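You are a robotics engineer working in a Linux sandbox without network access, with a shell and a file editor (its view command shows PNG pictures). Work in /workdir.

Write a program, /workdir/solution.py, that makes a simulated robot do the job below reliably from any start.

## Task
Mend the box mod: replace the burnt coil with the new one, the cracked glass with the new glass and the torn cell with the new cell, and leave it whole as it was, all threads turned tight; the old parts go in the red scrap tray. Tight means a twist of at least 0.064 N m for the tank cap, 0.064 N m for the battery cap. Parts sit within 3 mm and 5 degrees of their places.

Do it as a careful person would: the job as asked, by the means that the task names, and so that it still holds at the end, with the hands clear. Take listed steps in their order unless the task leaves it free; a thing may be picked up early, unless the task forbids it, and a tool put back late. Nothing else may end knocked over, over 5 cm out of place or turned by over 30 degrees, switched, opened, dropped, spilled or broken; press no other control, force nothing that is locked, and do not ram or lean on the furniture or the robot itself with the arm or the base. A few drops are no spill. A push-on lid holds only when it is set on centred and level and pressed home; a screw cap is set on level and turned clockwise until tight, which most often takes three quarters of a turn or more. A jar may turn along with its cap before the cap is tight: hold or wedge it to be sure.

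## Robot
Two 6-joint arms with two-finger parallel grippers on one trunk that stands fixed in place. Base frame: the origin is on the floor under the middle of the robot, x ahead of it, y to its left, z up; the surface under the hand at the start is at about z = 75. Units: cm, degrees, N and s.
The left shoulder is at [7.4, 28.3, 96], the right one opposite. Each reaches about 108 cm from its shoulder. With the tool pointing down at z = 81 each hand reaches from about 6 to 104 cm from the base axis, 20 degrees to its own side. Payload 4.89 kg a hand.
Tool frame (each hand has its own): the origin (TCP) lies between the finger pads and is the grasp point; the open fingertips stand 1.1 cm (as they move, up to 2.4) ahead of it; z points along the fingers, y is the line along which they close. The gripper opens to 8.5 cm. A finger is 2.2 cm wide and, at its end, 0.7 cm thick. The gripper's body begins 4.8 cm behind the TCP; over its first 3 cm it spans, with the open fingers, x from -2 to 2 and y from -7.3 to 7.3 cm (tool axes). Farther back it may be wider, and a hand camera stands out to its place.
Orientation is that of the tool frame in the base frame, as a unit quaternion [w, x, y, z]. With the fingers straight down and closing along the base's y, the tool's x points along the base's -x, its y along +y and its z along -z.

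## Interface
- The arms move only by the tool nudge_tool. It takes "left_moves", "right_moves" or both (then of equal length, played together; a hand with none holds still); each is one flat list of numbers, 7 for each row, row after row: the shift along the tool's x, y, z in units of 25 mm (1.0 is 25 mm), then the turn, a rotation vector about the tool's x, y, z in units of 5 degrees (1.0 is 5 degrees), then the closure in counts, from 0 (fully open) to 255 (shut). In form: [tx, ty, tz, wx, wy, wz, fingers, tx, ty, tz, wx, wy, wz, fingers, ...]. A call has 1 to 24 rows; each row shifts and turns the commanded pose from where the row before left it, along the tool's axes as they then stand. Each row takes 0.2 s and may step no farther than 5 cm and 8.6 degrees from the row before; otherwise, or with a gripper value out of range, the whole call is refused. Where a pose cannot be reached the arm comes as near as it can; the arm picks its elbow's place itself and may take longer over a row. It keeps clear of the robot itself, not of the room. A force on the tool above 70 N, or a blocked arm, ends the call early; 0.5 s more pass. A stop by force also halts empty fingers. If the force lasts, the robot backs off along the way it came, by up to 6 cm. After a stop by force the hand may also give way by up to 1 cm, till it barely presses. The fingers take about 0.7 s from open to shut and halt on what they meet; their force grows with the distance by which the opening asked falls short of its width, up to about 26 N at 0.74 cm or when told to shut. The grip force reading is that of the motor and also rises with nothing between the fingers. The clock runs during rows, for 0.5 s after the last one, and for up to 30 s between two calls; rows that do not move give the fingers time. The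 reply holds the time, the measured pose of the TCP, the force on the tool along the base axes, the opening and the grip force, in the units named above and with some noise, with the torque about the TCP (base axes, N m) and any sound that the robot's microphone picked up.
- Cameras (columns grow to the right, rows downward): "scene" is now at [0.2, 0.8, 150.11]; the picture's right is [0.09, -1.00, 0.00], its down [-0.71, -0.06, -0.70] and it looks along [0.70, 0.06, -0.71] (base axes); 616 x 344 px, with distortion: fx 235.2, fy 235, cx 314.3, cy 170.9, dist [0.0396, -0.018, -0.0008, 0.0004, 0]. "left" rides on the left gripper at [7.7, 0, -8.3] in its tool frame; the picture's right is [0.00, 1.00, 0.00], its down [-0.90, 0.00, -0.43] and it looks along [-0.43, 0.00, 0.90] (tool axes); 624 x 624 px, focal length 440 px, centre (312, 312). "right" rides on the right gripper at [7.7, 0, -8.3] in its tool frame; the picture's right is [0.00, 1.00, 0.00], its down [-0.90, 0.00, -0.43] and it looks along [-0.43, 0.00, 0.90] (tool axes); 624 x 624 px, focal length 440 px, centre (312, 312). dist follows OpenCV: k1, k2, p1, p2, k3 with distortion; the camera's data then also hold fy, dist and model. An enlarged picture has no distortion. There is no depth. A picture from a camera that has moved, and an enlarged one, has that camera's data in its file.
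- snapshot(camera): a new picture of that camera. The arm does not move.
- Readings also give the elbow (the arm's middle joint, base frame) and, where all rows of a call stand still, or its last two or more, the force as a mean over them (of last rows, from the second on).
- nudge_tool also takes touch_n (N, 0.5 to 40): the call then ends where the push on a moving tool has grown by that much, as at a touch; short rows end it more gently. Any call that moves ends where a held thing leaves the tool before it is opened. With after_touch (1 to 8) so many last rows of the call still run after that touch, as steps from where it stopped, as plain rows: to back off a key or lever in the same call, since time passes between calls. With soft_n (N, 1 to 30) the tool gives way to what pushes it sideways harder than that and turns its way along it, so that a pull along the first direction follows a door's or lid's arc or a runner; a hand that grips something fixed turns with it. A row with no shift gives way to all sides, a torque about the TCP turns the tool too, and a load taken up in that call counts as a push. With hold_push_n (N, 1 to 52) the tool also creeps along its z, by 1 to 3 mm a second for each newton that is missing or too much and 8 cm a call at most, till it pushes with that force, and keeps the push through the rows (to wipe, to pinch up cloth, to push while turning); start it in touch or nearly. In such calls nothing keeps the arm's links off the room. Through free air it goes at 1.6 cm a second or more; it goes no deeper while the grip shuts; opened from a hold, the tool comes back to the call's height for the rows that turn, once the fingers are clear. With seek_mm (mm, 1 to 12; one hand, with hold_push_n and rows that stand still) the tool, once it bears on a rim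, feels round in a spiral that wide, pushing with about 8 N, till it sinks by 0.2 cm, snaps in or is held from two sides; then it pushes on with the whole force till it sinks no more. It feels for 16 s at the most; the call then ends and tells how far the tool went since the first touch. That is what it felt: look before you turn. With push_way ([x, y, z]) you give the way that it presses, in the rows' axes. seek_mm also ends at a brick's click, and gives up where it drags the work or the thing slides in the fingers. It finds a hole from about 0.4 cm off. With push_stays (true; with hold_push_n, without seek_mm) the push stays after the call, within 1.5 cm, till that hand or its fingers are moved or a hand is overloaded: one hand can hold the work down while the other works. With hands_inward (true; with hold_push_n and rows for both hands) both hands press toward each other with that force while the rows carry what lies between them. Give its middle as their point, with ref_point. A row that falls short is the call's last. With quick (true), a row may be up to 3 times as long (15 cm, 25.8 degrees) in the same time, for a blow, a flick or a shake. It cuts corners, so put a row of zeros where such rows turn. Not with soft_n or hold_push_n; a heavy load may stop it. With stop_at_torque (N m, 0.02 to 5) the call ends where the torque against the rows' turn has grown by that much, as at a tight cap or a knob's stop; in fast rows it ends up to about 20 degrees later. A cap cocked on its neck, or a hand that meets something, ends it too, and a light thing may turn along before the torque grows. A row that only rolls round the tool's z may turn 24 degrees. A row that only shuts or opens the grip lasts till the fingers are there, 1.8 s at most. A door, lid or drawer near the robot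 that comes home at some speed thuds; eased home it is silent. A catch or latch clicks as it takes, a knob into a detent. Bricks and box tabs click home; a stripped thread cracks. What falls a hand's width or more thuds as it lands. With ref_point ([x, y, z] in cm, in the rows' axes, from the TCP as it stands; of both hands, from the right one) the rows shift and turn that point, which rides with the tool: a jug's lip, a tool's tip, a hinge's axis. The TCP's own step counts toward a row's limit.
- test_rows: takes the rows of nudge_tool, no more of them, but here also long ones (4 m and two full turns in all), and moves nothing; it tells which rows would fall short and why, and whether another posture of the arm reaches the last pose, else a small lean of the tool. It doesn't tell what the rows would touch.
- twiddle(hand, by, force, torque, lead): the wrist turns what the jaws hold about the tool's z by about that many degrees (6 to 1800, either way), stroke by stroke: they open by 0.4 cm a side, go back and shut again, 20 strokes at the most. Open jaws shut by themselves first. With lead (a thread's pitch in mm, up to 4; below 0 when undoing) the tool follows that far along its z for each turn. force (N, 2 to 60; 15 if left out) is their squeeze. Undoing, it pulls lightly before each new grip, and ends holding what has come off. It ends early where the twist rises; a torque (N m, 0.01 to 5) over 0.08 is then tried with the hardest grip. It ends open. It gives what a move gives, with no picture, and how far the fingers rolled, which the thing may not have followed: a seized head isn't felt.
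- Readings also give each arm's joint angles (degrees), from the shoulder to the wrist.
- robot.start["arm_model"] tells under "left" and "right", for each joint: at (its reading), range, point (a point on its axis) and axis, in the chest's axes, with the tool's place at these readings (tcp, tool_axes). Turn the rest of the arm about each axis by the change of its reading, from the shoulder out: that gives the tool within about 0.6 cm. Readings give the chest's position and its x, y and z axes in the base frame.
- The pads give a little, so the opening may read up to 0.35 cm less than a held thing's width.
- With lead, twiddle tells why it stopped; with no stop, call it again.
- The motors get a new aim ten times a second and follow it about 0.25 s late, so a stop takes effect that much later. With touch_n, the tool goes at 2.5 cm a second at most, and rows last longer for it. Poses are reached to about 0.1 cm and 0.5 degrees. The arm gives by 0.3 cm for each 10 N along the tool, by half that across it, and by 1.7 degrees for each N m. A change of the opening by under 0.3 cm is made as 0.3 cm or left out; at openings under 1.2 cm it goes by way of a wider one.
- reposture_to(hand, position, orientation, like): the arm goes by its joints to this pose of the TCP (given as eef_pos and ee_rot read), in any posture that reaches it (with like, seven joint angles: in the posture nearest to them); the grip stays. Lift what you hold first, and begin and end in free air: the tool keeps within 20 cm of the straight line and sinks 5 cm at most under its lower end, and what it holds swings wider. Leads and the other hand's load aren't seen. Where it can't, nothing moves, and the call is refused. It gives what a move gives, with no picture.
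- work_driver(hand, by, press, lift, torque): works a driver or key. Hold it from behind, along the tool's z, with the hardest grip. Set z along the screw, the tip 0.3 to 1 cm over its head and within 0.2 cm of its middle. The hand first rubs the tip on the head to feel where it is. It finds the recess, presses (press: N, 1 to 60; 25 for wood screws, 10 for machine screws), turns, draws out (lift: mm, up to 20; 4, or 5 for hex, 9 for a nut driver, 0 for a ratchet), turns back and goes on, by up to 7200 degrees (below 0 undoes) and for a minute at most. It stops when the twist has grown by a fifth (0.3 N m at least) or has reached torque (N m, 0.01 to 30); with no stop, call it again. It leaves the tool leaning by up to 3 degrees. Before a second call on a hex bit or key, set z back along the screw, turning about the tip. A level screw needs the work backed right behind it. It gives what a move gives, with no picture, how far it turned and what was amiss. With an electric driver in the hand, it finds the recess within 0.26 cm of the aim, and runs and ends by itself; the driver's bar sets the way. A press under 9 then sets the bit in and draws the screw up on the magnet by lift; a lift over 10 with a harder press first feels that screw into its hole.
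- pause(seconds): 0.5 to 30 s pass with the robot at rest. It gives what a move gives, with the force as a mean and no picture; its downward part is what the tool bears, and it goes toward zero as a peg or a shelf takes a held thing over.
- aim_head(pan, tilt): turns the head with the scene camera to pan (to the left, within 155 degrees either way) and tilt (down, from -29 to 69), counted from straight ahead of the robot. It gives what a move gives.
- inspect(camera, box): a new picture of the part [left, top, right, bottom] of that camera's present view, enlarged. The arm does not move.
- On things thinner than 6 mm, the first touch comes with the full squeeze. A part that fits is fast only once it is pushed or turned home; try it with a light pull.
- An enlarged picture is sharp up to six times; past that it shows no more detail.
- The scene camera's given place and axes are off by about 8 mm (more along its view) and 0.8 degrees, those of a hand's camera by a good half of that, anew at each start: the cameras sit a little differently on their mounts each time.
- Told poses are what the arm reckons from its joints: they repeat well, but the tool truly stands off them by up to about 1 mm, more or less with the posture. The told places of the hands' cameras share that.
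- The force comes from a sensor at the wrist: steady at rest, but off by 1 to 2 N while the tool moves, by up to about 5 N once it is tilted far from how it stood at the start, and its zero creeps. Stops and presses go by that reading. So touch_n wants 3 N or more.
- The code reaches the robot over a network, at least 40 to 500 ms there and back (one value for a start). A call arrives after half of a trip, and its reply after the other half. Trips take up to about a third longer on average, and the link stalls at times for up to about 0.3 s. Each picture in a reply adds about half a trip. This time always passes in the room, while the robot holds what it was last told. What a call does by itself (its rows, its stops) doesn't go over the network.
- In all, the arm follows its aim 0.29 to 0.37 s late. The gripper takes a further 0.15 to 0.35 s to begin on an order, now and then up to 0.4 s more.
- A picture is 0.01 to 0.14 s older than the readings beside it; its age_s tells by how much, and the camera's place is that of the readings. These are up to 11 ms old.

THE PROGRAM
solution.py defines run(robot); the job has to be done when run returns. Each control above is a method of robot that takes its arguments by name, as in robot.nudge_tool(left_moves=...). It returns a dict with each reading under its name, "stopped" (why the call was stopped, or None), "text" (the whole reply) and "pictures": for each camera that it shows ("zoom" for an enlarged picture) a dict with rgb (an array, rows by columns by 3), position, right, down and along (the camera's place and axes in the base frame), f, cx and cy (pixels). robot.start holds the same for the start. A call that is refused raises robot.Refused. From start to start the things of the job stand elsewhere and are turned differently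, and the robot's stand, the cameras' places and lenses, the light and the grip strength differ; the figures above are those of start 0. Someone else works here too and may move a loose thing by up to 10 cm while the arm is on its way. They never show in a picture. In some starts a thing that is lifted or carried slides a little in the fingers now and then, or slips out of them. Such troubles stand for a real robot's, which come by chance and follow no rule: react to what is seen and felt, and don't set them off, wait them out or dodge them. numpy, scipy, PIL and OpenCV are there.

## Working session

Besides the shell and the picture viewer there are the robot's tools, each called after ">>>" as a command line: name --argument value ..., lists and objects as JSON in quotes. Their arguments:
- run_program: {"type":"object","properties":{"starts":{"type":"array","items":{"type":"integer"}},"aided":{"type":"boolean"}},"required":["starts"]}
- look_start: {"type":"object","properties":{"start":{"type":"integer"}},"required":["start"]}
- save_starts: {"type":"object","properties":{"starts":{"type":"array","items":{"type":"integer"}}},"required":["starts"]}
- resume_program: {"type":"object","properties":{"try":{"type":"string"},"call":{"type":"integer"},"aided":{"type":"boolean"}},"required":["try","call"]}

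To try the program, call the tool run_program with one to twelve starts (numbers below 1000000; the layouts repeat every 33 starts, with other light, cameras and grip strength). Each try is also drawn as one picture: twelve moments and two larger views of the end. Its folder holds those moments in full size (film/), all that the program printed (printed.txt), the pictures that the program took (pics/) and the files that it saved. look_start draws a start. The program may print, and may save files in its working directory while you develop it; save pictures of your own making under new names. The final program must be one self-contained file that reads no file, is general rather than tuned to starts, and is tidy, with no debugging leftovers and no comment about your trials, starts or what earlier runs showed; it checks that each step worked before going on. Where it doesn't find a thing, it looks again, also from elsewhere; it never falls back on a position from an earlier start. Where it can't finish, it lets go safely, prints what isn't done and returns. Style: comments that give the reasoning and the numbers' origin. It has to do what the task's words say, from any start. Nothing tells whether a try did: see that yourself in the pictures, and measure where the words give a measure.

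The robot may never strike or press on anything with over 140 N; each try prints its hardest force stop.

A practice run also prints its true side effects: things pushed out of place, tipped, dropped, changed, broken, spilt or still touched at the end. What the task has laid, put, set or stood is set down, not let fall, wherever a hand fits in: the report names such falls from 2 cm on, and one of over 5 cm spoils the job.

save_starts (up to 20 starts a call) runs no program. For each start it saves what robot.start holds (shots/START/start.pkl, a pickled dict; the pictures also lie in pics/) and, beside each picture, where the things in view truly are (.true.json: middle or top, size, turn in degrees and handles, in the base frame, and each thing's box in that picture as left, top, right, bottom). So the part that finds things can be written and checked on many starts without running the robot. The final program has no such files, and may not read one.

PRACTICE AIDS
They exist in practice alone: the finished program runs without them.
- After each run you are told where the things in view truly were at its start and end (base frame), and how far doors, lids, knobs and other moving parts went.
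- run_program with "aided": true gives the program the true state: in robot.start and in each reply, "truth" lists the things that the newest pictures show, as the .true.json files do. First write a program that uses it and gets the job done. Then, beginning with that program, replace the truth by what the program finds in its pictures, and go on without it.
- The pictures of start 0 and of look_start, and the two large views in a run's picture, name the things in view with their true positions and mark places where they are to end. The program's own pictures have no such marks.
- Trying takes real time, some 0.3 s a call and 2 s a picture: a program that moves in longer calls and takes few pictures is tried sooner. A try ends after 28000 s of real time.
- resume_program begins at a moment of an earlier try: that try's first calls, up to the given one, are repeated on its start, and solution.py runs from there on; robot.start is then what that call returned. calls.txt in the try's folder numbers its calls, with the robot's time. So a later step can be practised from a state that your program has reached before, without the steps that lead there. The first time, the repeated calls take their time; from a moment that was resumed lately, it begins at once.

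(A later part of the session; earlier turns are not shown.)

```bash
cd /workdir; cat src/80_job.py; cat dev/rec.py
```

```text
# ---------------------------------------------------------------- the job

THREAD = 720        # both caps come off, and are home again, after two turns
TIGHT = 0.085       # a third more than the 0.064 asked; the last 15 degrees of a thread take 0.11


class Mender(Handler):
    """The steps of the job."""

    def free(self, arm):
        """Lets go of a part on the mod; any other is set down on the bare table."""
        if arm.part.seated:
            self.let_go(arm.part)
        else:
            self.set_down(arm.part, [])

    def persist(self, step, *parts):
        """Repeats a step, each time from the state that things are in, until it tells that it is done."""
        for _ in range(12):
            self.check_time()
            try:
                for arm in self.arms:
                    if arm.part and (arm.part.seated or arm.part not in parts):
                        self.free(arm)
                for part in parts:
                    if not (part.seated or part.arm or part.pose):
                        self.find(part)
                if step(*parts):
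                    return
            except Mishap as mishap:
                print(f"Trying again: {mishap}.")
        raise Trouble("the step fails again and again")

    # Threads.

    def swing_room(self, arm, cap):
        """The tool's yaws between which the open fingers turn round a cap without meeting anything."""
        outline = hull(gripper(Pose(), cap.width + 0.8))
        solids = self.solids([part.shape for part in self.parts if part.home.p[1] == cap.home.p[1]])

        def limit(step):
            """Goes on in steps, for 75 degrees at most, while the fingers pass with 0.45 to spare."""
            yaw = self.station_yaw()
            for _ in range(15):
                pose = Pose(arm.pose.p, downward(yaw + step))
                if abs(arm.posture(pose)[1]) >= 168 or clearance(pose @ outline, solids) <= 0.45:
                    break
                yaw += step
            return yaw

        low, high = limit(-5), limit(5)
        if high - low < 30:
            raise Trouble(f"the fingers have no room to turn the {cap.name}")
        return low, high

    def regrip(self, cap, yaw):
        """Opens, turns back to a yaw and grips the cap again on its axis; the thread lifts it by 0.2 in all."""
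        arm = cap.arm
        home = self.mod @ cap.home @ make_grip(cap, 0, 0)
        pose = Pose(home.p + 0.2 * np.clip(cap.undone / THREAD, 0, 1) * Z, downward(yaw))
        arm.fingers(cap.width + 0.8)
        arm.move(pose)
        arm.settle(pose, 0.1)
        arm.fingers(0)
        self.check_grip(arm)

    def roll(self, cap, degrees, step, **stops):
        """Turns a cap clockwise with the hand; tells whether that was stopped."""
        arm, count = cap.arm, int(np.ceil(abs(degrees) / step))
        before = bearing(arm.pose.y)
        stopped = arm.rows([[0, 0, 0, 0, 0, degrees / count]] * count, **stops)
        cap.undone -= wrap(before - bearing(arm.pose.y))
        return stopped

    def comes_free(self, arm, rise):
        """Pulls a little; a coil pops out.  If the mod comes along, it is set back in its cradle.

        The mod weighs 2.5 N and a cap next to nothing, so 1.6 N tells them apart.  The coil's seal holds
        about as much as that weight, so the pull is brisk and the mod's inertia does the rest."""
        start, arm.heard = arm.pose, ""
        arm.move(start.raised(rise), step=0.4, touch_n=15)
        if arm.rest()[0] - arm.unloaded > -1.6 or "pop" in arm.heard:
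            return True
        arm.move(start, step=0.15, touch_n=8)
        return False

    def unscrew(self, cap):
        """Turns a cap back stroke by stroke, and past its thread's end tries after each whether it lifts."""
        low, high = self.swing_room(cap.arm, cap)
        cap.undone = max(cap.undone, 0)
        for _ in range(int(2 * THREAD / (high - low))):
            self.regrip(cap, low)
            self.roll(cap, low - high, 15)
            if cap.undone > THREAD + 20 and self.comes_free(cap.arm, 0.5):
                cap.undone = THREAD
                return
        raise Trouble(f"the {cap.name} does not come off")

    def screw(self, cap):
        """Runs a cap on under a light push and tightens it; one that binds within its first turn is cocked."""
        low, high = self.swing_room(cap.arm, cap)
        for _ in range(int(2 * THREAD / (high - low))):
            self.regrip(cap, high)
            # A stop by torque comes late in fast rows, so the strokes that may reach the end are slow.
            step = 7 if cap.undone < high - low + 60 else 15
            if self.roll(cap, high - low, step, hold_push_n=3, stop_at_torque=TIGHT) and self.tighten(cap, high):
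                if cap.undone > THREAD / 2:
                    return False
                cap.undone = 0
                return True
        return False

    def tighten(self, cap, yaw):
        """A stop by torque ends with a slight turn back, so the last degrees are plain short rolls.

        They go on to the thread's hard end, or, where the pads slip before that, through the seal's 15 degrees
        twice over.  Tells whether the twist has been reached."""
        self.regrip(cap, yaw)
        idle, twists = cap.arm.rest()[1], []
        while len(twists) < 30 and max(twists, default=0) < 1.8 * TIGHT:
            self.roll(cap, 1, 0.5)
            twists.append(cap.arm.read("ft_torque")[2] - idle)
        twist = twists[-1] if twists[-1] >= 1.8 * TIGHT else np.median(twists[-10:])
        if twist > TIGHT:
            print(f"The {cap.name} is tight: {twist:.2f} N m after {THREAD - cap.undone:.0f} degrees.")
        return twist > TIGHT

    # Off the mod and onto it.

    def take(self, part, aims):
        """Gets a part into a hand and clear of what it rested on or sat in."""
        if part.arm:
            return
        self.close_on(part, *self.get_at(part, aims))
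        arm, start = part.arm, part.arm.pose
        if not part.seated:
            return self.lift(part, 2.0)
        if part in self.caps:
            self.unscrew(part)
        elif part in (self.old_coil, self.new_coil) and not self.comes_free(arm, 1.2):
            raise Mishap(f"the {part.name} holds fast")
        self.lift(part, start.p[2] + part.way_out + 0.4 - arm.pose.p[2])

    def lower_onto_mod(self, part):
        """Lowers a held part into its place, feeling for the hole if it meets a rim; tells whether it went in."""
        arm = part.arm
        self.travel(arm, arm.drawn_in(self.on_mod(part, arm, part.held).raised(part.way_out + 3)))
        self.check_mod(self.glance(arm, (self.mod @ part.home).p + (part.way_out - part.shape.half) * Z, 4))
        self.check_hold(part)
        goal = self.on_mod(part, arm, part.held)
        if not goal:
            return False
        # A cap rests 0.2 high on its thread, the coil 0.1 on its seal.
        rest = goal.p[2] + (0.25 if part in self.caps else 0.1 if part is self.new_coil else 0)
        arm.move(goal.raised(part.way_out + 0.4), step=0.5, touch_n=5)
        arm.settle(goal.raised(part.way_out + 0.4))
        arm.move(goal.raised(-0.4), step=0.12, touch_n=3)
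        if arm.pose.p[2] > rest + 0.1:      # sight is good to a millimetre or so, well within the 3 mm felt round
            arm.rows([[0] * 6] * 3, hold_push_n=7, seek_mm=3)
        self.check_grip(arm)
        part.seated = arm.pose.p[2] < rest + 0.3
        if not part.seated:
            arm.move(goal.raised(part.way_out + 0.4), step=0.4)
        return part.seated

    def press_coil(self, arm):
        """The coil takes about 15 N, more than the pads carry: the shut fingertips press it till it clicks."""
        top = (self.mod @ self.new_coil.home).p + self.new_coil.shape.half * Z
        touching = Pose(top + tip_ahead(0) * Z, downward(self.station_yaw()))
        if flat(arm.pose.p - top) > 2:
            self.travel(arm, arm.drawn_in(touching.raised(3)))
        arm.fingers(0)
        arm.move(touching.raised(0.7))
        for force in (20, 28, 36):
            if "snap" not in arm.heard:
                arm.move(touching.raised(-1.5), step=0.08, touch_n=force)
                arm.move(touching.raised(0.7), step=0.4)
        arm.move(arm.drawn_in(touching.raised(2.5)))
        arm.fingers(4)
        return "snap" in arm.heard

    # The steps; each returns True once it is done.

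    def set_aside(self, cap):
        if cap.seated or cap.arm:
            aims = [self.in_front(UPRIGHT, -1), self.in_front(LYING + INVERTED, -1)]
            self.take(cap, aims)
            self.set_down(cap, aims)
        return True

    def scrapped(self, part):
        return part.pose and TRAY.covers(self.blocks[TRAY], part.pose.p, -TRAY.WALL)

    def scrap(self, part):
        if not self.scrapped(part):
            aims = [self.in_tray, self.in_front(LYING, -1), self.in_front(UPRIGHT + INVERTED, -1)]
            self.take(part, aims)
            self.set_down(part, aims)
        return self.scrapped(part)

    def fit(self, part):
        """A part that hangs askew or does not go in is stood on the table, to be taken afresh."""
        aims = [self.in_front(UPRIGHT + INVERTED if part.shape.hollow else UPRIGHT), self.in_front(LYING)]
        if part.seated:
            self.close_on(part, *self.get_at(part, [self.on_mod]))
        else:
            self.take(part, [self.on_mod] + aims)
            part.arm.heard = ""
            if not (self.on_mod(part, part.arm, part.held) and self.lower_onto_mod(part)):
                self.set_down(part, aims)
                return False
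        arm = part.arm
        fast = self.screw(part) if part in self.caps else True
        self.let_go(part)
        if part is self.new_coil:
            fast = self.press_coil(arm)
        height = self.height_on_mod(part, arm)
        if height == np.inf:
            part.lose(self.place_of(part).p)
            raise Mishap(f"the {part.name} does not show on the mod")
        if height > 0.3 or not fast:        # the 3 mm allowed
            self.take(part, aims)
            self.set_down(part, aims)
            raise Mishap(f"the {part.name} did not sit right")
        return True

    def check_tray(self, part):
        """A last look: tray or part may have been moved since."""
        if self.scrap(part):
            self.check_part(part)
            return True

    def steps(self):
        return [("find the mod, the tray and the new parts", self.survey),
                ("take off the tank cap", self.set_aside, self.tank_cap),
                ("scrap the cracked glass", self.scrap, self.old_glass),
                ("scrap the burnt coil", self.scrap, self.old_coil),
                ("fit the new coil", self.fit, self.new_coil),
                ("fit the new glass", self.fit, self.new_glass),
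                ("screw on the tank cap", self.fit, self.tank_cap),
                ("take off the battery cap", self.set_aside, self.battery_cap),
                ("scrap the torn cell", self.scrap, self.old_cell),
                ("fit the new cell", self.fit, self.new_cell),
                ("screw on the battery cap", self.fit, self.battery_cap),
                ("check the cracked glass in the tray", self.check_tray, self.old_glass),
                ("check the burnt coil in the tray", self.check_tray, self.old_coil),
                ("check the torn cell in the tray", self.check_tray, self.old_cell)]

    def withdraw(self):
        """Frees the hands, setting down what they hold, and takes them clear of the work."""
        for arm in sorted(self.arms, key=lambda arm: not arm.part):
            try:
                if arm.part:
                    self.free(arm)
                self.park(arm)
            except (Trouble, self.robot.Refused) as trouble:
                print(f"The {arm.name} hand stays where it is: {trouble}.")


def run(robot):
    mender = Mender(robot)
    steps = mender.steps()
    try:
        while steps:
            mender.persist(*steps[0][1:])
            steps.pop(0)
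        print("The mod is mended.")
    except Exception as trouble:        # whatever ends the job, the hands are freed
        print(f"Stopped: {trouble}. Not done: {'; '.join(step[0] for step in steps)}.")
    mender.withdraw()


# ---- dev recorder
import pickle as _pickle, time as _time, traceback as _tb, functools as _ft
np.set_printoptions(precision=2,suppress=True,linewidth=220)
_LOG=open('log.txt','w'); _D=[0]; _R=[None]; _M=[None]
def _log(*a):
    print('%4d'%(_R[0].n if _R[0] else 0),' '*_D[0],*a,file=_LOG,flush=True)
def _f(a):
    if isinstance(a,Pose): return 'P%s z%s'%(np.round(a.p,2),np.round(a.z,2))
    if isinstance(a,(Part,Arm)): return a.name
    if isinstance(a,np.ndarray): return str(np.round(a,2))
    if isinstance(a,(bool,np.bool_)): return str(bool(a))
    if isinstance(a,(float,np.floating)): return '%.2f'%a
    if isinstance(a,(int,str)) or a is None: return str(a)
    if isinstance(a,View): return 'v%d'%getattr(a,'index',-1)
    if isinstance(a,(tuple,list)): return '('+' '.join(filter(None,map(_f,a)))+')' if len(a)<5 else ''
    return ''
_NAMES=('new glass','new cell','new coil','tank cap','battery cap','cracked glass','burnt coil','torn cell','red scrap tray','box mod','service cradle','new parts holder')
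class _Dog(BaseException): pass
_CAP=1800; _T0=[_time.time()]
class Rec:
    def __init__(s,robot):
        s._r=robot; s.start=robot.start; s.Refused=robot.Refused; s.n=0; s.truth={}; s.views=[]; s.npic=0; s._t(robot.start); s.t=0; _R[0]=s; s.last=dict(robot.start)
    def _t(s,r):
        T=r.get('truth')
        if T:
            for t in (T['things'] if isinstance(T,dict) else T):
                if 'centre' in t and t['name'] in _NAMES:
                    o=s.truth.get(t['name'])
                    if o and (np.linalg.norm(np.subtract(o['centre'],t['centre']))>.35): _log('TRUTH',t['name'],t['centre'],'yaw',t.get('yaw'),'tilt',t.get('tilt'))
                    s.truth[t['name']]=t
    def __getattr__(s,name):
        def f(**k):
            if s.n>_CAP or _time.time()-_T0[0]>2000: raise _Dog()
            r=getattr(s._r,name)(**k); s.n+=1; s._t(r); s.t=r.get('time_s',s.t)
            if name in('inspect','snapshot'): s.npic+=1
            elif name=='nudge_tool':
                h='left' if 'left_moves' in k else 'right'; st={a:b for a,b in k.items() if not a.endswith('moves')}
                extra=[l[:110] for l in r['text'].split('\n') if not l.startswith(('stopped','time_s','left_','right_','chest','head pan','left joints','right joints','truth'))]
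                _log('.',h[0],len(k[h+'_moves'])//7,' '.join('%s=%s'%(a[:6],b) for a,b in st.items()),r[h+'_eef_pos'],'F',r[h+'_contact_force'],'Tz',r[h+'_ft_torque'][2],'w',r[h+'_grip_width'],r[h+'_grasp_force'],('STOP '+r['stopped'].split(': ',1)[-1][:60]) if r['stopped'] else '',*extra)
            return r
        return f
_view=Arm.view
def _rec_view(self,point,radius):
    v=_view(self,point,radius); R=self.robot; M=_M[0]
    R.views.append(dict(i=R.npic-1,n=R.n,hand=self.name,f=v.f,cx=v.centre[0],cy=v.centre[1],cam=(v.camera.p,v.camera.R),tool=(v.tool.p,v.tool.R),w=self.opening,point=np.array(point),radius=radius,tag=_TAG[-1] if _TAG else '',truth={k:(t['centre'],t.get('yaw'),t.get('tilt')) for k,t in R.truth.items()},
      mod=M.mod and (M.mod.p,M.mod.R),blocks={b.colour:(p.p,p.R) for b,p in M.blocks.items()},parts={p.name:(p.seated,p.pose and (p.pose.p,p.pose.R),p.arm and (p.held.p,p.held.R)) for p in M.parts},fits=[]))
    v.index=len(R.views)-1
    return v
Arm.view=_rec_view
_TAG=[]
def _wrap(cls,name,tag=False):
    fn=getattr(cls,name)
    def w(self,*a,**k):
        _log(name,*filter(None,map(_f,a))); _D[0]+=1
        if tag: _TAG.append(name+' '+' '.join(x.name for x in a if isinstance(x,Part)))
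        t=_time.process_time()
        try: r=fn(self,*a,**k)
        except Trouble as e:
            if not hasattr(e,'seen'): _log('!!',repr(e))
            e.seen=1; raise
        finally:
            _D[0]-=1
            if tag: _TAG.pop()
        x=''
        if name=='check_hold': x='held %s tilt %.1f'%(a[0].held.p,tilt_of(a[0].held))
        if name in('check_mod','find_mod') and self.mod: x='%s yaw %.1f'%(self.mod.p,bearing(self.mod.x))
        if name in('check_part','identify') and a[0].pose: x=_f(a[0].pose)
        if name=='choose_grip' and r: x='tilt %.0f %s'%(tilt_of(r[1].inverse()),_f(self.place_of(a[0])@r[1])); r_=r[0]
        else: r_=r
        if name=='close_on': x='held %s'%a[0].held.p
        if r_ is not None or x: _log('=',name,_f(r_),x,'(%.0fs)'%(_time.process_time()-t) if _time.process_time()-t>5 else '')
        return r
    setattr(cls,name,w)
for _n in 'find_mod find_block identify find seek check_part close_on lift set_down lower_onto_mod height_on_mod'.split():
    if hasattr(Mender,_n): _wrap(Mender,_n,True)
for _n in 'check_mod check_hold fit_block choose_grip let_go swing_room comes_free unscrew screw press_coil set_aside scrap fit tighten check_tray'.split():
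    if hasattr(Mender,_n): _wrap(Mender,_n)
_fit=fit_edges
def fit_edges(views,model,pose,doubt,spans,axes=np.eye(3)):
    p,f=_fit(views,model,pose,doubt,spans,axes); sh=getattr(model,'__self__',None)
    _log('fit',_f(views),'found %.2f'%f,'moved',p.p-pose.p,('paint %.2f'%likeness(views,sh,p,.03)[1][0]) if isinstance(sh,Shape) else '')
    for v in views:
        if hasattr(v,'index'):
            pts=v.visible(model,p); _R[0].views[v.index]['fits'].append((v.project(p@pts).reshape(-1,2).astype(np.float32) if len(pts) else np.zeros((0,2)),f,(p.p,p.R)))
    return p,f
_init=Bench.__init__
def _rec_init(self,robot): _init(self,robot); _M[0]=self
Bench.__init__=_rec_init
_run=run
def run(robot):
    robot=Rec(robot); t=_time.process_time(); _T0[0]=_time.time()
    try:
        import signal
        def _bark(*a): raise _Dog()
        signal.signal(signal.SIGALRM,_bark); signal.alarm(2100)
    except Exception as e: print('no alarm',e)
    try: _run(robot)
    except BaseException: print(_tb.format_exc()[-1500:])
    finally:
        _pickle.dump(robot.views,open('views.pkl','wb')); print('calls',robot.n,'pictures',robot.npic,'time %.0f'%robot.t,'cpu %.0f'%(_time.process_time()-t),'wall %.0f'%(_time.time()-_T0[0])); _LOG.close()
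```

>>> run_program --starts '[22,26,25,23,21,16]' --aided true

```text
start 22: the program ran to its end; ended at 1018 s after 588 calls; force stops 0; side effects: none; picture: runs/037_start22/film.png
truly, at the start (base frame, cm): new glass middle [88.7, 13.4, 78.1], turned 164.0 degrees; new cell middle [92.0, -1.7, 78.5], turned -74.0 degrees; new coil middle [88.0, -1.2, 75.9], turned -1.0 degrees; tank cap middle [89.8, -10.3, 88.0], turned -90.0 degrees; battery cap middle [89.8, -14.1, 84.5], turned -90.0 degrees; cracked glass middle [89.8, -10.3, 85.9], turned -90.0 degrees; scrap tray top [90.2, -31.7, 75.7], turned -93.0 degrees
truly, at the end (base frame, cm): new glass middle [89.9, -10.4, 85.9], turned -139.0 degrees; new cell middle [89.8, -14.2, 81.8], turned 2.0 degrees; new coil middle [89.8, -10.3, 85.2], turned -156.0 degrees; tank cap middle [89.8, -10.3, 88.0], turned -125.0 degrees; battery cap middle [89.8, -14.1, 84.5], turned -76.0 degrees; burnt coil middle [90.1, -33.1, 77.0], turned -90.0 degrees; cracked glass middle [89.9, -36.1, 77.1], turned -90.0 degrees; torn cell middle [90.3, -28.7, 76.6], turned 75.0 degrees; scrap tray top [90.2, -31.7, 75.7], turned -93.0 degrees
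truly, parts that move: 12 V socket switch turns from -12 (shut) to 12 (open) degrees: -12 at the start, -12 to -12 on the way, -12 at the end; outlet B switch turns from -12 (shut) to 12 (open) degrees: -12 at the start, -12 to -12 on the way, -12 at the end; puff tester's pump knob slides from 0 (shut) to 78 (open) mm: -0 at the start, -0 to -0 on the way, -0 at the end; blister cover turns from 0 (shut) to 120 (open) degrees: -0 at the start, -0 to -0 on the way, -0 at the end
Trying again: the new cell was in the way.
Trying again: the new coil is not in the fingers.
The tank cap is tight: 0.17 N m after 723 degrees.
The battery cap is tight: 0.20 N m after 720 degrees.
The mod is mended.
calls 588 pictures 76 time 1018 cpu 80 wall 506

start 26: the program ran to its end; ended at 1075 s after 613 calls; force stops 0; side effects: none; picture: runs/037_start26/film.png
truly, at the start (base frame, cm): new glass middle [86.3, 15.0, 76.5], turned -84.0 degrees; new cell middle [74.1, 25.7, 78.2], turned -163.0 degrees; new coil middle [85.1, 21.3, 75.9], turned 151.0 degrees; tank cap middle [79.8, 4.7, 88.0], turned -90.0 degrees; battery cap middle [79.8, 0.9, 84.5], turned -90.0 degrees; cracked glass middle [79.8, 4.7, 85.9], turned -90.0 degrees; scrap tray top [85.6, -16.0, 75.7], turned -114.0 degrees; red scrap tray middle [85.6, -16.0, 76.5], turned -114.0 degrees; new parts holder middle [79.8, 22.0, 76.3], turned -90.0 degrees
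truly, at the end (base frame, cm): new glass middle [79.8, 4.6, 85.9], turned 115.0 degrees; new cell middle [79.7, 0.8, 81.8], turned -73.0 degrees; new coil middle [79.8, 4.7, 85.2], turned -10.0 degrees; tank cap middle [79.8, 4.7, 88.0], turned -60.0 degrees; battery cap middle [79.8, 0.9, 84.5], turned -79.0 degrees; burnt coil middle [84.9, -17.1, 77.0], turned -90.0 degrees; cracked glass middle [83.7, -19.9, 77.1], turned -104.0 degrees; torn cell middle [86.7, -13.5, 76.6], turned -90.0 degrees; scrap tray top [85.6, -16.0, 75.7], turned -114.0 degrees
truly, parts that move: puff tester's pump knob slides from 0 (shut) to 78 (open) mm: -0 at the start, -0 to -0 on the way, -0 at the end; blister cover turns from 0 (shut) to 120 (open) degrees: -0 at the start, -0 to -0 on the way, -0 at the end; 12 V socket switch turns from -12 (shut) to 12 (open) degrees: -12 at the start, -12 to -12 on the way, -12 at the end
The tank cap is tight: 0.18 N m after 722 degrees.
The battery cap is tight: 0.27 N m after 718 degrees.
The mod is mended.
calls 613 pictures 72 time 1075 cpu 64 wall 519

start 25: the program ran to its end; ended at 1354 s after 735 calls; force stops 0; side effects: none; picture: runs/037_start25/film.png
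truly, at the start (base frame, cm): new glass middle [78.9, 1.3, 76.6], turned -179.0 degrees; new cell middle [74.2, 12.4, 78.2], turned 89.0 degrees; new coil middle [73.1, 16.9, 75.6], turned 23.0 degrees; tank cap middle [79.8, -5.3, 88.0], turned -90.0 degrees; battery cap middle [79.8, -9.1, 84.5], turned -90.0 degrees; cracked glass middle [79.8, -5.3, 85.9], turned -90.0 degrees; scrap tray top [86.6, -26.3, 75.7], turned -80.0 degrees
truly, at the end (base frame, cm): new glass middle [79.8, -5.4, 85.9], turned 125.0 degrees; new cell middle [79.8, -9.1, 81.8], turned -132.0 degrees; new coil middle [79.8, -5.3, 85.2], turned 68.0 degrees; tank cap middle [79.8, -5.3, 88.0], turned -91.0 degrees; battery cap middle [79.8, -9.1, 84.5], turned 0.0 degrees; burnt coil middle [86.9, -27.6, 77.0], turned -90.0 degrees; cracked glass middle [87.3, -30.6, 77.1], turned -90.0 degrees; torn cell middle [86.0, -23.7, 76.6], turned -61.0 degrees; scrap tray top [86.6, -26.3, 75.7], turned -80.0 degrees
truly, parts that move: 12 V socket switch turns from -12 (shut) to 12 (open) degrees: -12 at the start, -12 to -12 on the way, -12 at the end; puff tester's pump knob slides from 0 (shut) to 78 (open) mm: -0 at the start, -0 to -0 on the way, -0 at the end; blister cover turns from 0 (shut) to 120 (open) degrees: -0 at the start, -0 to -0 on the way, -0 at the end
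Trying again: the new coil is not in the fingers.
The tank cap is tight: 0.18 N m after 722 degrees.
The battery cap is tight: 0.16 N m after 721 degrees.
The mod is mended.
calls 735 pictures 96 time 1354 cpu 89 wall 620

start 23: the program ran to its end; ended at 1193 s after 613 calls; force stops 0; side effects: none; picture: runs/037_start23/film.png
truly, at the start (base frame, cm): new glass middle [66.6, 28.1, 76.3], turned -162.0 degrees; new cell middle [74.0, 13.3, 78.2], turned -99.0 degrees; new coil middle [85.8, 23.1, 75.9], turned 52.0 degrees; tank cap middle [79.8, 4.7, 88.0], turned -90.0 degrees; battery cap middle [79.8, 0.9, 84.5], turned -90.0 degrees; cracked glass middle [79.8, 4.7, 85.9], turned -90.0 degrees; scrap tray top [85.7, -14.3, 75.7], turned -92.0 degrees
truly, at the end (base frame, cm): new glass middle [79.9, 4.7, 85.9], turned -34.0 degrees; new cell middle [79.7, 0.9, 81.8], turned 5.0 degrees; new coil middle [79.8, 4.7, 85.2], turned 36.0 degrees; tank cap middle [79.8, 4.7, 88.0], turned -59.0 degrees; battery cap middle [79.8, 0.9, 84.5], turned -58.0 degrees; burnt coil middle [85.3, -15.5, 77.0], turned -91.0 degrees; cracked glass middle [85.2, -18.6, 77.1], turned -90.0 degrees; torn cell middle [85.6, -10.9, 76.6], turned 106.0 degrees; scrap tray top [85.7, -14.3, 75.7], turned -92.0 degrees
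truly, parts that move: puff tester's pump knob slides from 0 (shut) to 78 (open) mm: -0 at the start, -0 to -0 on the way, -0 at the end; blister cover turns from 0 (shut) to 120 (open) degrees: -0 at the start, -0 to -0 on the way, -0 at the end; 12 V socket switch turns from -12 (shut) to 12 (open) degrees: -12 at the start, -12 to -12 on the way, -12 at the end; near tobacco pack's tray slides from 0 (shut) to 78 (open) mm: 0 at the start, 0 to 0 on the way, 0 at the end; adapter's folding pins turns from 0 (shut) to 90 (open) degrees: 0 at the start, 0 to 0 on the way, 0 at the end
The tank cap is tight: 0.16 N m after 723 degrees.
The battery cap is tight: 0.20 N m after 721 degrees.
The mod is mended.
calls 613 pictures 78 time 1193 cpu 130 wall 595

start 21: the program ran to its end; ended at 930 s after 572 calls; force stops 0; side effects: none; picture: runs/037_start21/film.png
truly, at the start (base frame, cm): new glass middle [74.9, 20.2, 76.4], turned -117.0 degrees; new cell middle [78.6, 3.5, 78.5], turned -164.0 degrees; new coil middle [85.7, 11.0, 75.9], turned -150.0 degrees; tank cap middle [79.8, -5.3, 88.0], turned -90.0 degrees; battery cap middle [79.8, -9.1, 84.5], turned -90.0 degrees; cracked glass middle [79.8, -5.3, 85.9], turned -90.0 degrees; scrap tray top [85.2, -24.0, 75.7], turned -101.0 degrees; new parts holder middle [79.8, 12.0, 76.3], turned -90.0 degrees; box mod middle [79.8, -7.2, 80.5], turned -90.0 degrees
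truly, at the end (base frame, cm): new glass middle [79.8, -5.3, 85.9], turned 3.0 degrees; new cell middle [79.8, -9.1, 81.8], turned -120.0 degrees; new coil middle [79.8, -5.3, 85.2], turned 150.0 degrees; tank cap middle [79.8, -5.3, 88.0], turned -91.0 degrees; battery cap middle [79.8, -9.1, 84.5], turned -75.0 degrees; burnt coil middle [84.7, -25.3, 77.0], turned -90.0 degrees; cracked glass middle [84.2, -28.2, 77.1], turned -90.0 degrees; torn cell middle [85.7, -21.2, 76.6], turned 74.0 degrees; scrap tray top [85.2, -24.0, 75.7], turned -101.0 degrees
truly, parts that move: 12 V socket switch turns from -12 (shut) to 12 (open) degrees: -12 at the start, -12 to -12 on the way, -12 at the end; puff tester's pump knob slides from 0 (shut) to 78 (open) mm: -0 at the start, -0 to -0 on the way, -0 at the end; blister cover turns from 0 (shut) to 120 (open) degrees: -0 at the start, -0 to -0 on the way, -0 at the end
Trying again: the burnt coil holds fast.
The tank cap is tight: 0.33 N m after 722 degrees.
The battery cap is tight: 0.47 N m after 716 degrees.
The mod is mended.
calls 572 pictures 67 time 930 cpu 60 wall 457

start 16: the program ran to its end; ended at 986 s after 578 calls; force stops 0; side effects: none; picture: runs/037_start16/film.png
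truly, at the start (base frame, cm): new glass middle [85.8, 15.8, 76.6], turned 35.0 degrees; new cell middle [84.6, 5.3, 78.2], turned 20.0 degrees; new coil middle [91.9, -1.7, 75.9], turned 165.0 degrees; tank cap middle [89.8, -10.3, 88.0], turned -90.0 degrees; battery cap middle [89.8, -14.1, 84.5], turned -90.0 degrees; cracked glass middle [89.8, -10.3, 85.9], turned -90.0 degrees; scrap tray top [92.3, -35.7, 75.7], turned -88.0 degrees; box mod middle [89.8, -12.2, 80.5], turned -90.0 degrees; red scrap tray middle [92.3, -35.7, 76.5], turned -88.0 degrees
truly, at the end (base frame, cm): new glass middle [89.7, -10.3, 85.9], turned 108.0 degrees; new cell middle [89.8, -14.1, 81.8], turned 99.0 degrees; new coil middle [89.8, -10.3, 85.2], turned 38.0 degrees; tank cap middle [89.8, -10.3, 88.0], turned -137.0 degrees; battery cap middle [89.8, -14.1, 84.5], turned -65.0 degrees; burnt coil middle [92.4, -37.0, 77.0], turned -104.0 degrees; cracked glass middle [92.4, -40.1, 77.1], turned -88.0 degrees; torn cell middle [92.2, -32.8, 76.6], turned -59.0 degrees; scrap tray top [92.3, -35.7, 75.7], turned -88.0 degrees
truly, parts that move: blister cover turns from 0 (shut) to 120 (open) degrees: -0 at the start, -0 to -0 on the way, -0 at the end; near tobacco pack's tray slides from 0 (shut) to 78 (open) mm: 0 at the start, 0 to 0 on the way, 0 at the end
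The tank cap is tight: 0.25 N m after 723 degrees.
The battery cap is tight: 0.18 N m after 714 degrees.
The mod is mended.
calls 578 pictures 72 time 986 cpu 67 wall 494
```

```bash
cd /workdir; for s in 22 25 21; do echo == $s; grep -n '!!' runs/037_start$s/log.txt; done; cat lg.sh
```

```text
== 22
333: 175   !! Mishap('the new cell was in the way')
367: 191    !! Mishap('the new coil is not in the fingers')
== 25
363: 190    !! Mishap('the new coil is not in the fingers')
== 21
253: 151   !! Mishap('the burnt coil holds fast')
#!/bin/bash
# lg.sh run from to [all]  -> compact log
f=runs/${1%:*}_start${1#*:}/log.txt
if [ "$4" = all ]; then awk -v a=$2 -v b=$3 '$1>=a && $1<=b' $f
else awk -v a=$2 -v b=$3 '$1>=a && $1<=b' $f | grep -v '^ *[0-9]* *\. ' | grep -v -E '^ *[0-9]+ +(check_hold|check_mod|fit_block|choose_grip|let_go|lift|close_on|comes_free) '; fi | sed -E 's/  +/ /g; s/\[ /[/g' | cut -c1-${W:-150}
```

```bash
cd /workdir; W=190 ./lg.sh 037:22 175 215 all; echo ======; W=190 ./lg.sh 037:25 170 215 all
```

```text
 175 fit (v27) found 0.85 moved [0.03 -0.1 -0.01] paint 1.00
 175 fit (v27) found 0.85 moved [-0.01 -0.02 -0.01] paint 1.00
 175 fit (v27) found 0.80 moved [0.07 0.03 -0.02] paint 0.99
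 175 fit (v27) found 0.71 moved [-0.1 -0.01 0.02] paint 1.00
 175 fit (v27) found 0.58 moved [0.1 -0. -0.02] paint 0.92
 175 fit (v27) found 0.26 moved [0.05 -0.02 0.01] paint 1.00
 175 fit (v27) found 0.41 moved [-0.09 -0.01 0.01] paint 0.99
 175 = check_part None P[75.89 -8.14 78.34] z[-0. -0. 1.] 
 175 !! Mishap('the new cell was in the way')
 175 fit new coil
 175 choose_grip new coil () False
 175 choose_grip new coil () True
 175 = choose_grip right tilt 180 P[88.07 -1.75 77.81] z[0. -0. -1.] 
 175 close_on new coil right P[-1.93 -0.6 0. ] z[1. 0. 0.] 3.20
 176 . r 13 [88.05, -1.68, 80.43] F [0.1, 0.4, 0.1] Tz 0.03 w 2.88 0.1 
 177 . r 1 [88.07, -1.7, 80.34] F [-0.5, 0.3, 0.1] Tz 0.01 w 3.2 0.1 
 177 check_part new coil right
 179 fit (v28) found 0.44 moved [0.02 -0.03 0. ] paint 0.07
 179 fit (v28) found 0.89 moved [0. -0.02 0.05] paint 1.00
 179 fit (v28) found 0.89 moved [0. -0.14 0.05] paint 1.00
 179 fit (v28) found 0.79 moved [0. 0.05 0.03] paint 0.94
 179 fit (v28) found 0.63 moved [0. 0.11 0.02] paint 0.89
 179 fit (v28) found 0.51 moved [-0. -0.04 0.03] paint 0.84
 179 fit (v28) found 0.52 moved [-0.01 -0.04 -0. ] paint 0.72
 179 = check_part None P[88. -1.1 75.89] z[1. -0.01 -0. ] 
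 180 . r 1 touch_=6 [88.0, -1.71, 79.11] F [0.7, 0.1, 0.3] Tz 0.0 w 3.2 0.1 
 181 . r 7 touch_=4 [87.97, -1.72, 77.84] F [0.3, 0.2, 0.7] Tz 0.03 w 3.2 0.0 
 182 . r 1 [88.07, -1.73, 78.04] F [0.4, 0.5, 0.5] Tz 0.01 w 3.2 0.1 
 183 . r 1 [87.96, -1.67, 77.92] F [0.2, 0.3, 0.2] Tz 0.01 w 3.2 0.1 
 184 . r 1 [87.97, -1.68, 78.03] F [0.4, 0.4, 0.2] Tz 0.02 w 3.2 0.2 
 185 . r 1 [88.09, -1.76, 77.81] F [0.4, 0.4, 0.2] Tz 0.02 w 3.2 0.0 
 186 . r 1 [87.96, -1.67, 78.01] F [0.3, 0.4, -0.3] Tz 0.01 w 3.2 0.1 
 187 . r 1 [87.96, -1.67, 77.82] F [0.5, 0.4, -0.5] Tz 0.02 w 3.2 0.1 
 188 . r 1 [87.96, -1.67, 77.79] F [0.6, 0.4, -0.5] Tz 0.01 w 2.6 25.1 
 188 = close_on None held [-0.57 -0. 1.93] 
 188 lift new coil 2.00
 189 TRUTH new coil [88.0, -1.2, 78.0] yaw -19.0 tilt 90
 189 . r 6 touch_=15 [87.98, -1.66, 79.87] F [0.5, 0.0, 0.0] Tz 0.01 w 2.6 24.9 
 189 set_down new coil ()
 190 TRUTH new coil [77.3, -0.4, 75.6] yaw -144.0 tilt 91
 190 . r 16 [75.25, -0.26, 85.35] F [0.5, 0.6, 0.0] Tz 0.01 w 0.0 20.4 STOP the held thing left the tool; the commanded pose is now the heard: thud
 191 . r 1 [75.24, -0.25, 85.35] F [-0.3, 0.1, 0.2] Tz 0.01 w 1.8 0.0 
 191 !! Mishap('the new coil is not in the fingers')
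 191 find new coil
 191 seek new coil [75.81 -0.25 83.42]
 192 . r 6 [72.42, -0.24, 101.56] F [0.2, 0.4, -0.4] Tz 0.01 w 1.8 0.1 
 193 . r 1 [72.42, -0.24, 101.55] F [0.3, 0.1, -0.4] Tz 0.02 w 8.53 0.1 
 195 identify new coil [76.86 -0.24 77.09] (75.24)
 196 . r 5 [73.65, -0.2, 93.14] F [0.4, -0.4, -0.2] Tz 0.03 w 8.53 0.1 
 199 . r 12 [76.03, -3.42, 93.18] F [0.3, 0.2, -0.4] Tz 0.0 w 8.53 0.1 
 201 fit (v30 v31) found 0.67 moved [0.01 0.01 -0.01] paint 1.00
 201 fit (v30 v31) found 0.89 moved [-0. 0.01 -0.01] paint 1.00
 201 fit (v30 v31) found 0.57 moved [0.02 0.02 -0.02] paint 1.00
 201 fit (v30 v31) found 0.53 moved [0.05 0.01 -0.03] paint 0.81
 201 fit (v30 v31) found 0.88 moved [0.09 -0.02 0.03] paint 1.00
 201 fit (v30 v31) found 0.42 moved [0.04 0. -0.02] paint 0.82
 201 fit (v30 v31) found 0.64 moved [-0.05 -0.02 0.21] paint 0.51
 201 fit (v30 v31) found 0.63 moved [-0.01 -0. 0.03] paint 0.57
 201 fit (v30 v31) found 0.52 moved [-0.01 -0. 0.08] paint 0.54
 201 fit (v30 v31) found 0.43 moved [-0.01 0.01 -0.01] paint 0.42
 201 fit (v30 v31) found 0.43 moved [0.02 -0.03 0.01] paint 0.76
 201 fit (v30 v31) found 0.49 moved [0.01 0.01 0.05] paint 0.66
 201 = identify True P[77.35 -0.39 75.67] z[0.21 -0.98 -0. ] 
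 201 fit new coil
 201 choose_grip new coil () False
 201 = choose_grip right tilt 52 P[77.83 -1.69 77.93] z[-0.2 0.59 -0.79] 
 201 close_on new coil right P[-2.26 0.21 1.37] z[0.78 -0.07 -0.62] 2.30
 202 . r 9 [77.83, -1.7, 80.51] F [1.9, 0.2, -1.6] Tz 0.18 w 8.53 0.0 
 203 . r 1 [77.83, -1.73, 80.51] F [2.0, 0.4, -1.9] Tz 0.19 w 2.24 0.0 
 203 check_part new coil right
 205 fit (v32) found 0.78 moved [0.02 -0.02 0.04] paint 0.76
 205 fit (v32) found 0.76 moved [0.04 -0.12 0.03] paint 0.76
 205 fit (v32) found 0.76 moved [-0.02 -0. 0.03] paint 0.76
 205 fit (v32) found 0.78 moved [0.09 0.02 0.02] paint 0.75
 205 fit (v32) found 0.58 moved [-0. -0.04 0.02] paint 0.34
 205 fit (v32) found 0.66 moved [-0.08 -0.05 -0. ] paint 0.67
 205 fit (v32) found 0.54 moved [-0.06 0.06 0. ] paint 0.31
 205 = check_part None P[77.35 -0.37 75.68] z[0.21 -0.98 0. ] 
 206 . r 1 touch_=6 [77.78, -1.69, 79.27] F [2.2, 0.0, -1.3] Tz 0.21 w 2.24 0.2 
 207 . r 7 touch_=4 [77.84, -1.66, 77.91] F [1.6, 0.2, -1.0] Tz 0.16 w 2.28 0.0 
 208 . r 1 [77.84, -1.66, 77.91] F [1.7, 0.2, -1.2] Tz 0.17 w 1.2 24.9 
 208 = close_on None held [0.3 0. 2.6] 
 208 lift new coil 2.00
 209 TRUTH new coil [77.3, -0.4, 77.6] yaw -171.0 tilt 90
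 209 . r 6 touch_=15 [77.83, -1.67, 79.89] F [2.2, -0.5, -1.3] Tz 0.17 w 1.2 25.2 
 209 set_down new coil ()
 210 TRUTH new coil [75.8, -0.2, 79.3] yaw 130.0 tilt 1
 210 . r 16 [74.71, 1.77, 80.77] F [-2.0, -0.5, 3.3] Tz 0.23 w 1.16 24.8 
 210 check_hold new coil
 212 fit (v33) found 0.75 moved [-0. 0. 0.] paint 0.96
 212 fit (v33) found 0.75 moved [-0. 0. 0.] paint 0.96
 212 fit (v33) found 0.41 moved [-0. 0.01 -0. ] paint 0.00
 212 fit (v33) found 0.61 moved [0. -0.01 -0. ] paint 0.00
 212 fit (v33) found 0.59 moved [-0. 0. -0.] paint 0.00
 212 fit (v33) found 0.48 moved [-0.01 0.03 -0.01] paint 0.37
 212 fit (v33) found 0.51 moved [-0.01 0.01 -0. ] paint 0.00
 212 fit (v33) found 0.41 moved [-0. 0.01 -0.01] paint 0.32
 212 = check_hold None held [0.29 -0. 2.6 ] tilt 51.9 
 213 TRUTH new coil [75.8, -0.2, 77.3] yaw 130.0 tilt 2
 213 . r 5 touch_=4 [74.65, 1.77, 78.77] F [-1.3, -0.9, 3.6] Tz 0.17 w 1.16 24.7 
 214 TRUTH new coil [75.8, -0.2, 76.3] yaw 130.0 tilt 2
 214 . r 16 touch_=3 [74.66, 1.78, 77.76] F [-1.5, -0.1, 4.4] Tz 0.2 w 1.16 25.3 STOP the force on the tool changed by as much as was asked; the c
 214 let_go new coil
 215 . r 1 [74.66, 1.77, 77.77] F [-2.1, -0.1, 3.7] Tz 0.21 w 2.28 0.1 
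======
 170 TRUTH new coil [65.8, 0.7, 75.6] yaw 0.0 tilt 90
 170 . l 15 touch_=3 [65.82, 0.76, 77.73] F [-0.5, 0.5, 0.1] Tz 0.0 w 1.15 43.6 STOP the force on the tool changed by as much as was asked; the c
 170 let_go new coil
 171 . l 1 [65.82, 0.76, 77.73] F [-0.4, 0.6, -0.7] Tz 0.01 w 2.35 0.0 
 172 . l 4 [65.84, 0.72, 80.7] F [-0.4, 0.5, -1.2] Tz -0.01 w 2.35 0.0 
 172 = let_go P[65.82 0.75 75.67] z[0.01 -1. 0. ] 
 172 check_part new coil left
 174 fit (v27) found 0.85 moved [0.01 -0.05 -0.01] paint 1.00
 174 fit (v27) found 0.85 moved [0.03 -0.03 -0.01] paint 1.00
 174 fit (v27) found 0.85 moved [-0.09 -0.03 -0.01] paint 1.00
 174 fit (v27) found 0.35 moved [0.02 0.02 -0. ] paint 0.76
 174 fit (v27) found 0.85 moved [-0.03 0.09 -0.01] paint 1.00
 174 fit (v27) found 0.34 moved [-0. -0. 0.] paint 0.50
 174 fit (v27) found 0.35 moved [0.02 0. -0. ] paint 0.41
 174 = check_part None P[65.83 0.7 75.66] z[0. -1. -0.] 
 174 = fit False 
 174 fit new coil
 174 choose_grip new coil () False
 174 = choose_grip left tilt -40 P[65.84 -1. 77.57] z[-0. 0.77 -0.64] 
 174 close_on new coil left P[-1.92 -0. 1.7 ] z[0.64 0. -0.77] 2.30
 175 . l 11 [65.83, -1.01, 80.15] F [-1.3, 1.0, -1.0] Tz -0.06 w 2.35 0.0 
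 176 . l 1 [65.83, -1.0, 80.17] F [-1.2, 1.0, -0.8] Tz -0.05 w 2.35 0.2 
 176 check_part new coil left
 178 fit (v28) found 0.91 moved [0. -0. 0.] paint 1.00
 178 fit (v28) found 0.91 moved [0.02 0.02 0. ] paint 1.00
 178 fit (v28) found 0.85 moved [-0.09 0.02 -0. ] paint 1.00
 178 fit (v28) found 0.54 moved [0.05 0. -0. ] paint 0.89
 178 fit (v28) found 0.41 moved [0.02 0.01 0. ] paint 0.69
 178 fit (v28) found 0.64 moved [0.03 0.03 0.01] paint 0.01
 178 fit (v28) found 0.41 moved [0.03 -0.04 -0. ] paint 0.72
 178 = check_part None P[65.84 0.7 75.66] z[0.01 -1. -0. ] 
 179 . l 1 touch_=6 [65.83, -1.04, 78.92] F [-2.0, 0.7, -1.2] Tz -0.14 w 2.35 0.0 
 180 . l 7 touch_=4 [65.84, -0.95, 77.58] F [-1.3, 1.3, -1.7] Tz -0.05 w 2.35 0.0 
 181 . l 1 [65.83, -1.05, 77.78] F [-1.3, 1.5, -1.6] Tz -0.05 w 2.35 0.0 
 182 . l 1 [65.88, -0.96, 77.55] F [-1.8, 1.0, -1.2] Tz -0.13 w 2.35 0.0 
 183 . l 1 [65.84, -0.98, 77.8] F [-2.2, 1.4, -1.3] Tz -0.15 w 2.35 0.0 
 184 . l 1 [65.81, -0.98, 77.58] F [-1.3, 1.2, -1.7] Tz -0.05 w 2.35 0.1 
 185 . l 1 [65.91, -1.1, 77.77] F [-1.4, 0.8, -2.2] Tz -0.06 w 2.35 0.1 
 186 . l 1 [65.78, -0.96, 77.61] F [-1.7, 1.1, -1.9] Tz -0.1 w 2.35 0.1 
 187 . l 1 [65.78, -0.96, 77.6] F [-1.4, 1.0, -2.0] Tz -0.07 w 1.15 44.1 
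 187 = close_on None held [-0.42 0. 2.53] 
 187 lift new coil 2.00
 188 TRUTH new coil [65.8, 0.7, 77.6] yaw 1.0 tilt 90
 188 . l 6 touch_=15 [65.79, -1.0, 79.54] F [-1.7, 1.8, -1.8] Tz -0.11 w 1.15 43.6 
 188 set_down new coil ()
 189 TRUTH new coil [66.2, 3.5, 75.6] yaw -2.0 tilt 90
 189 . l 18 [65.48, -0.41, 87.21] F [-1.1, 1.4, -1.5] Tz -0.07 w 0.0 35.1 STOP the held thing left the tool; the commanded pose is now the heard: thud
 190 . l 1 [65.48, -0.42, 87.23] F [-1.5, 1.4, -1.0] Tz -0.11 w 1.79 0.0 
 190 !! Mishap('the new coil is not in the fingers')
 190 find new coil
 190 seek new coil [65.95 0.8 85. ]
 191 . l 13 [62.67, 0.79, 101.49] F [-0.2, 0.1, -1.1] Tz -0.01 w 1.79 0.0 
 192 . l 1 [62.66, 0.78, 101.49] F [-0.5, 0.1, -1.1] Tz -0.02 w 8.51 0.1 
 194 identify new coil [65.69 2.98 77.05] (75.20)
 195 . l 5 [62.39, 2.99, 93.2] F [-0.9, 0.3, -0.1] Tz 0.03 w 8.51 0.0 
 198 . l 14 [65.71, -0.4, 93.15] F [-1.0, 0.1, -1.3] Tz 0.02 w 8.51 0.1 
 200 fit (v30 v31) found 0.83 moved [0. -0. -0.01] paint 1.00
 200 fit (v30 v31) found 0.67 moved [0. 0.02 -0. ] paint 1.00
 200 fit (v30 v31) found 0.83 moved [0.05 0.02 -0.08] paint 1.00
 200 fit (v30 v31) found 0.48 moved [0.02 0. -0.09] paint 0.82
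 200 fit (v30 v31) found 0.64 moved [-0.03 -0.01 0.02] paint 0.98
 200 fit (v30 v31) found 0.45 moved [0. -0.01 -0.05] paint 0.86
 200 fit (v30 v31) found 0.51 moved [0. 0. -0.01] paint 0.69
 200 fit (v30 v31) found 0.48 moved [0. 0. -0.09] paint 0.34
 200 fit (v30 v31) found 0.52 moved [0.01 0.01 0.01] paint 0.90
 200 fit (v30 v31) found 0.56 moved [0.03 -0.04 -0.06] paint 0.85
 200 fit (v30 v31) found 0.35 moved [0.03 0.01 -0.02] paint 0.61
 200 fit (v30 v31) found 0.45 moved [0.01 -0.08 0.02] paint 0.82
 200 = identify True P[66.19 3.51 75.61] z[0.04 1. -0. ] 
 200 fit new coil
 200 choose_grip new coil () False
 200 = choose_grip left tilt 52 P[66.24 4.88 77.72] z[-0.02 -0.62 -0.79] 
 200 close_on new coil left P[-2.1 -0. 1.37] z[0.79 0. -0.62] 2.30
 201 . l 24 [66.24, 4.71, 86.42] F [0.7, 0.1, 0.5] Tz -0.04 w 8.51 0.1 
 202 . l 3 [66.28, 4.92, 80.28] F [0.7, -0.1, 0.7] Tz -0.03 w 8.51 0.0 
 203 . l 1 [66.29, 4.92, 80.29] F [0.8, 0.1, 1.1] Tz -0.04 w 2.27 0.2 
 203 check_part new coil left
 205 fit (v32) found 0.88 moved [0.01 0.01 0.04] paint 1.00
 205 fit (v32) found 0.87 moved [0.03 0.08 0.04] paint 1.00
 205 fit (v32) found 0.88 moved [0.03 0.19 0.03] paint 1.00
 205 fit (v32) found 0.88 moved [-0.09 0.08 0.04] paint 1.00
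 205 fit (v32) found 0.87 moved [-0.03 -0.03 0.04] paint 1.00
 205 fit (v32) found 0.65 moved [-0.08 0.13 0.01] paint 1.00
 205 fit (v32) found 0.38 moved [0.03 -0.02 0.01] paint 0.56
 205 = check_part None P[66.2 3.47 75.63] z[0.04 1. 0. ] 
 206 . l 1 touch_=6 [66.21, 4.88, 79.09] F [0.9, -0.2, 1.3] Tz -0.08 w 2.27 0.0 
 207 . l 7 touch_=4 [66.27, 4.82, 77.73] F [0.7, 1.0, 0.3] Tz -0.06 w 2.27 0.2 
 208 . l 1 [66.27, 4.82, 77.73] F [0.6, 0.9, -0.1] Tz -0.05 w 1.2 43.3 
 208 = close_on None held [0.22 -0. 2.49] 
 208 lift new coil 2.00
 209 TRUTH new coil [66.3, 3.5, 77.6] yaw -1.0 tilt 90
 209 . l 6 touch_=15 [66.29, 4.82, 79.67] F [0.7, 0.5, 0.0] Tz -0.05 w 1.2 44.2 
 209 set_down new coil ()
 210 TRUTH new coil [65.9, 0.7, 79.4] yaw -52.0 tilt 1
 210 . l 16 [65.3, -1.34, 80.72] F [-1.3, 0.9, -1.2] Tz -0.09 w 1.2 44.7 
 210 check_hold new coil
 212 fit (v33) found 0.72 moved [-0. -0. 0.] paint 0.98
 212 fit (v33) found 0.72 moved [-0. -0. 0.] paint 0.98
 212 fit (v33) found 0.43 moved [-0. -0.01 -0.01] paint 0.00
 212 fit (v33) found 0.59 moved [0. 0.01 0. ] paint 0.00
 212 fit (v33) found 0.47 moved [-0. -0.01 -0.01] paint 0.00
 212 fit (v33) found 0.47 moved [0.01 0.03 0.01] paint 0.00
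 212 fit (v33) found 0.47 moved [-0.01 -0.02 -0.01] paint 0.47
 212 fit (v33) found 0.42 moved [-0. -0. -0.] paint 0.33
 212 = check_hold None held [0.22 0. 2.49] tilt 52.0 
 213 TRUTH new coil [65.8, 0.7, 77.4] yaw -52.0 tilt 1
 213 . l 5 touch_=4 [65.21, -1.33, 78.74] F [-1.5, 1.5, -1.4] Tz -0.12 w 1.2 43.3 
 214 TRUTH new coil [65.8, 0.7, 76.3] yaw -52.0 tilt 1
 214 . l 16 touch_=3 [65.27, -1.29, 77.66] F [-2.0, 1.6, -0.5] Tz -0.17 w 1.2 44.2 STOP the force on the tool changed by as much as was asked; the c
 214 let_go new coil
 215 . l 1 [65.27, -1.29, 77.66] F [-1.8, 1.6, -0.9] Tz -0.13 w 2.35 0.0 
```

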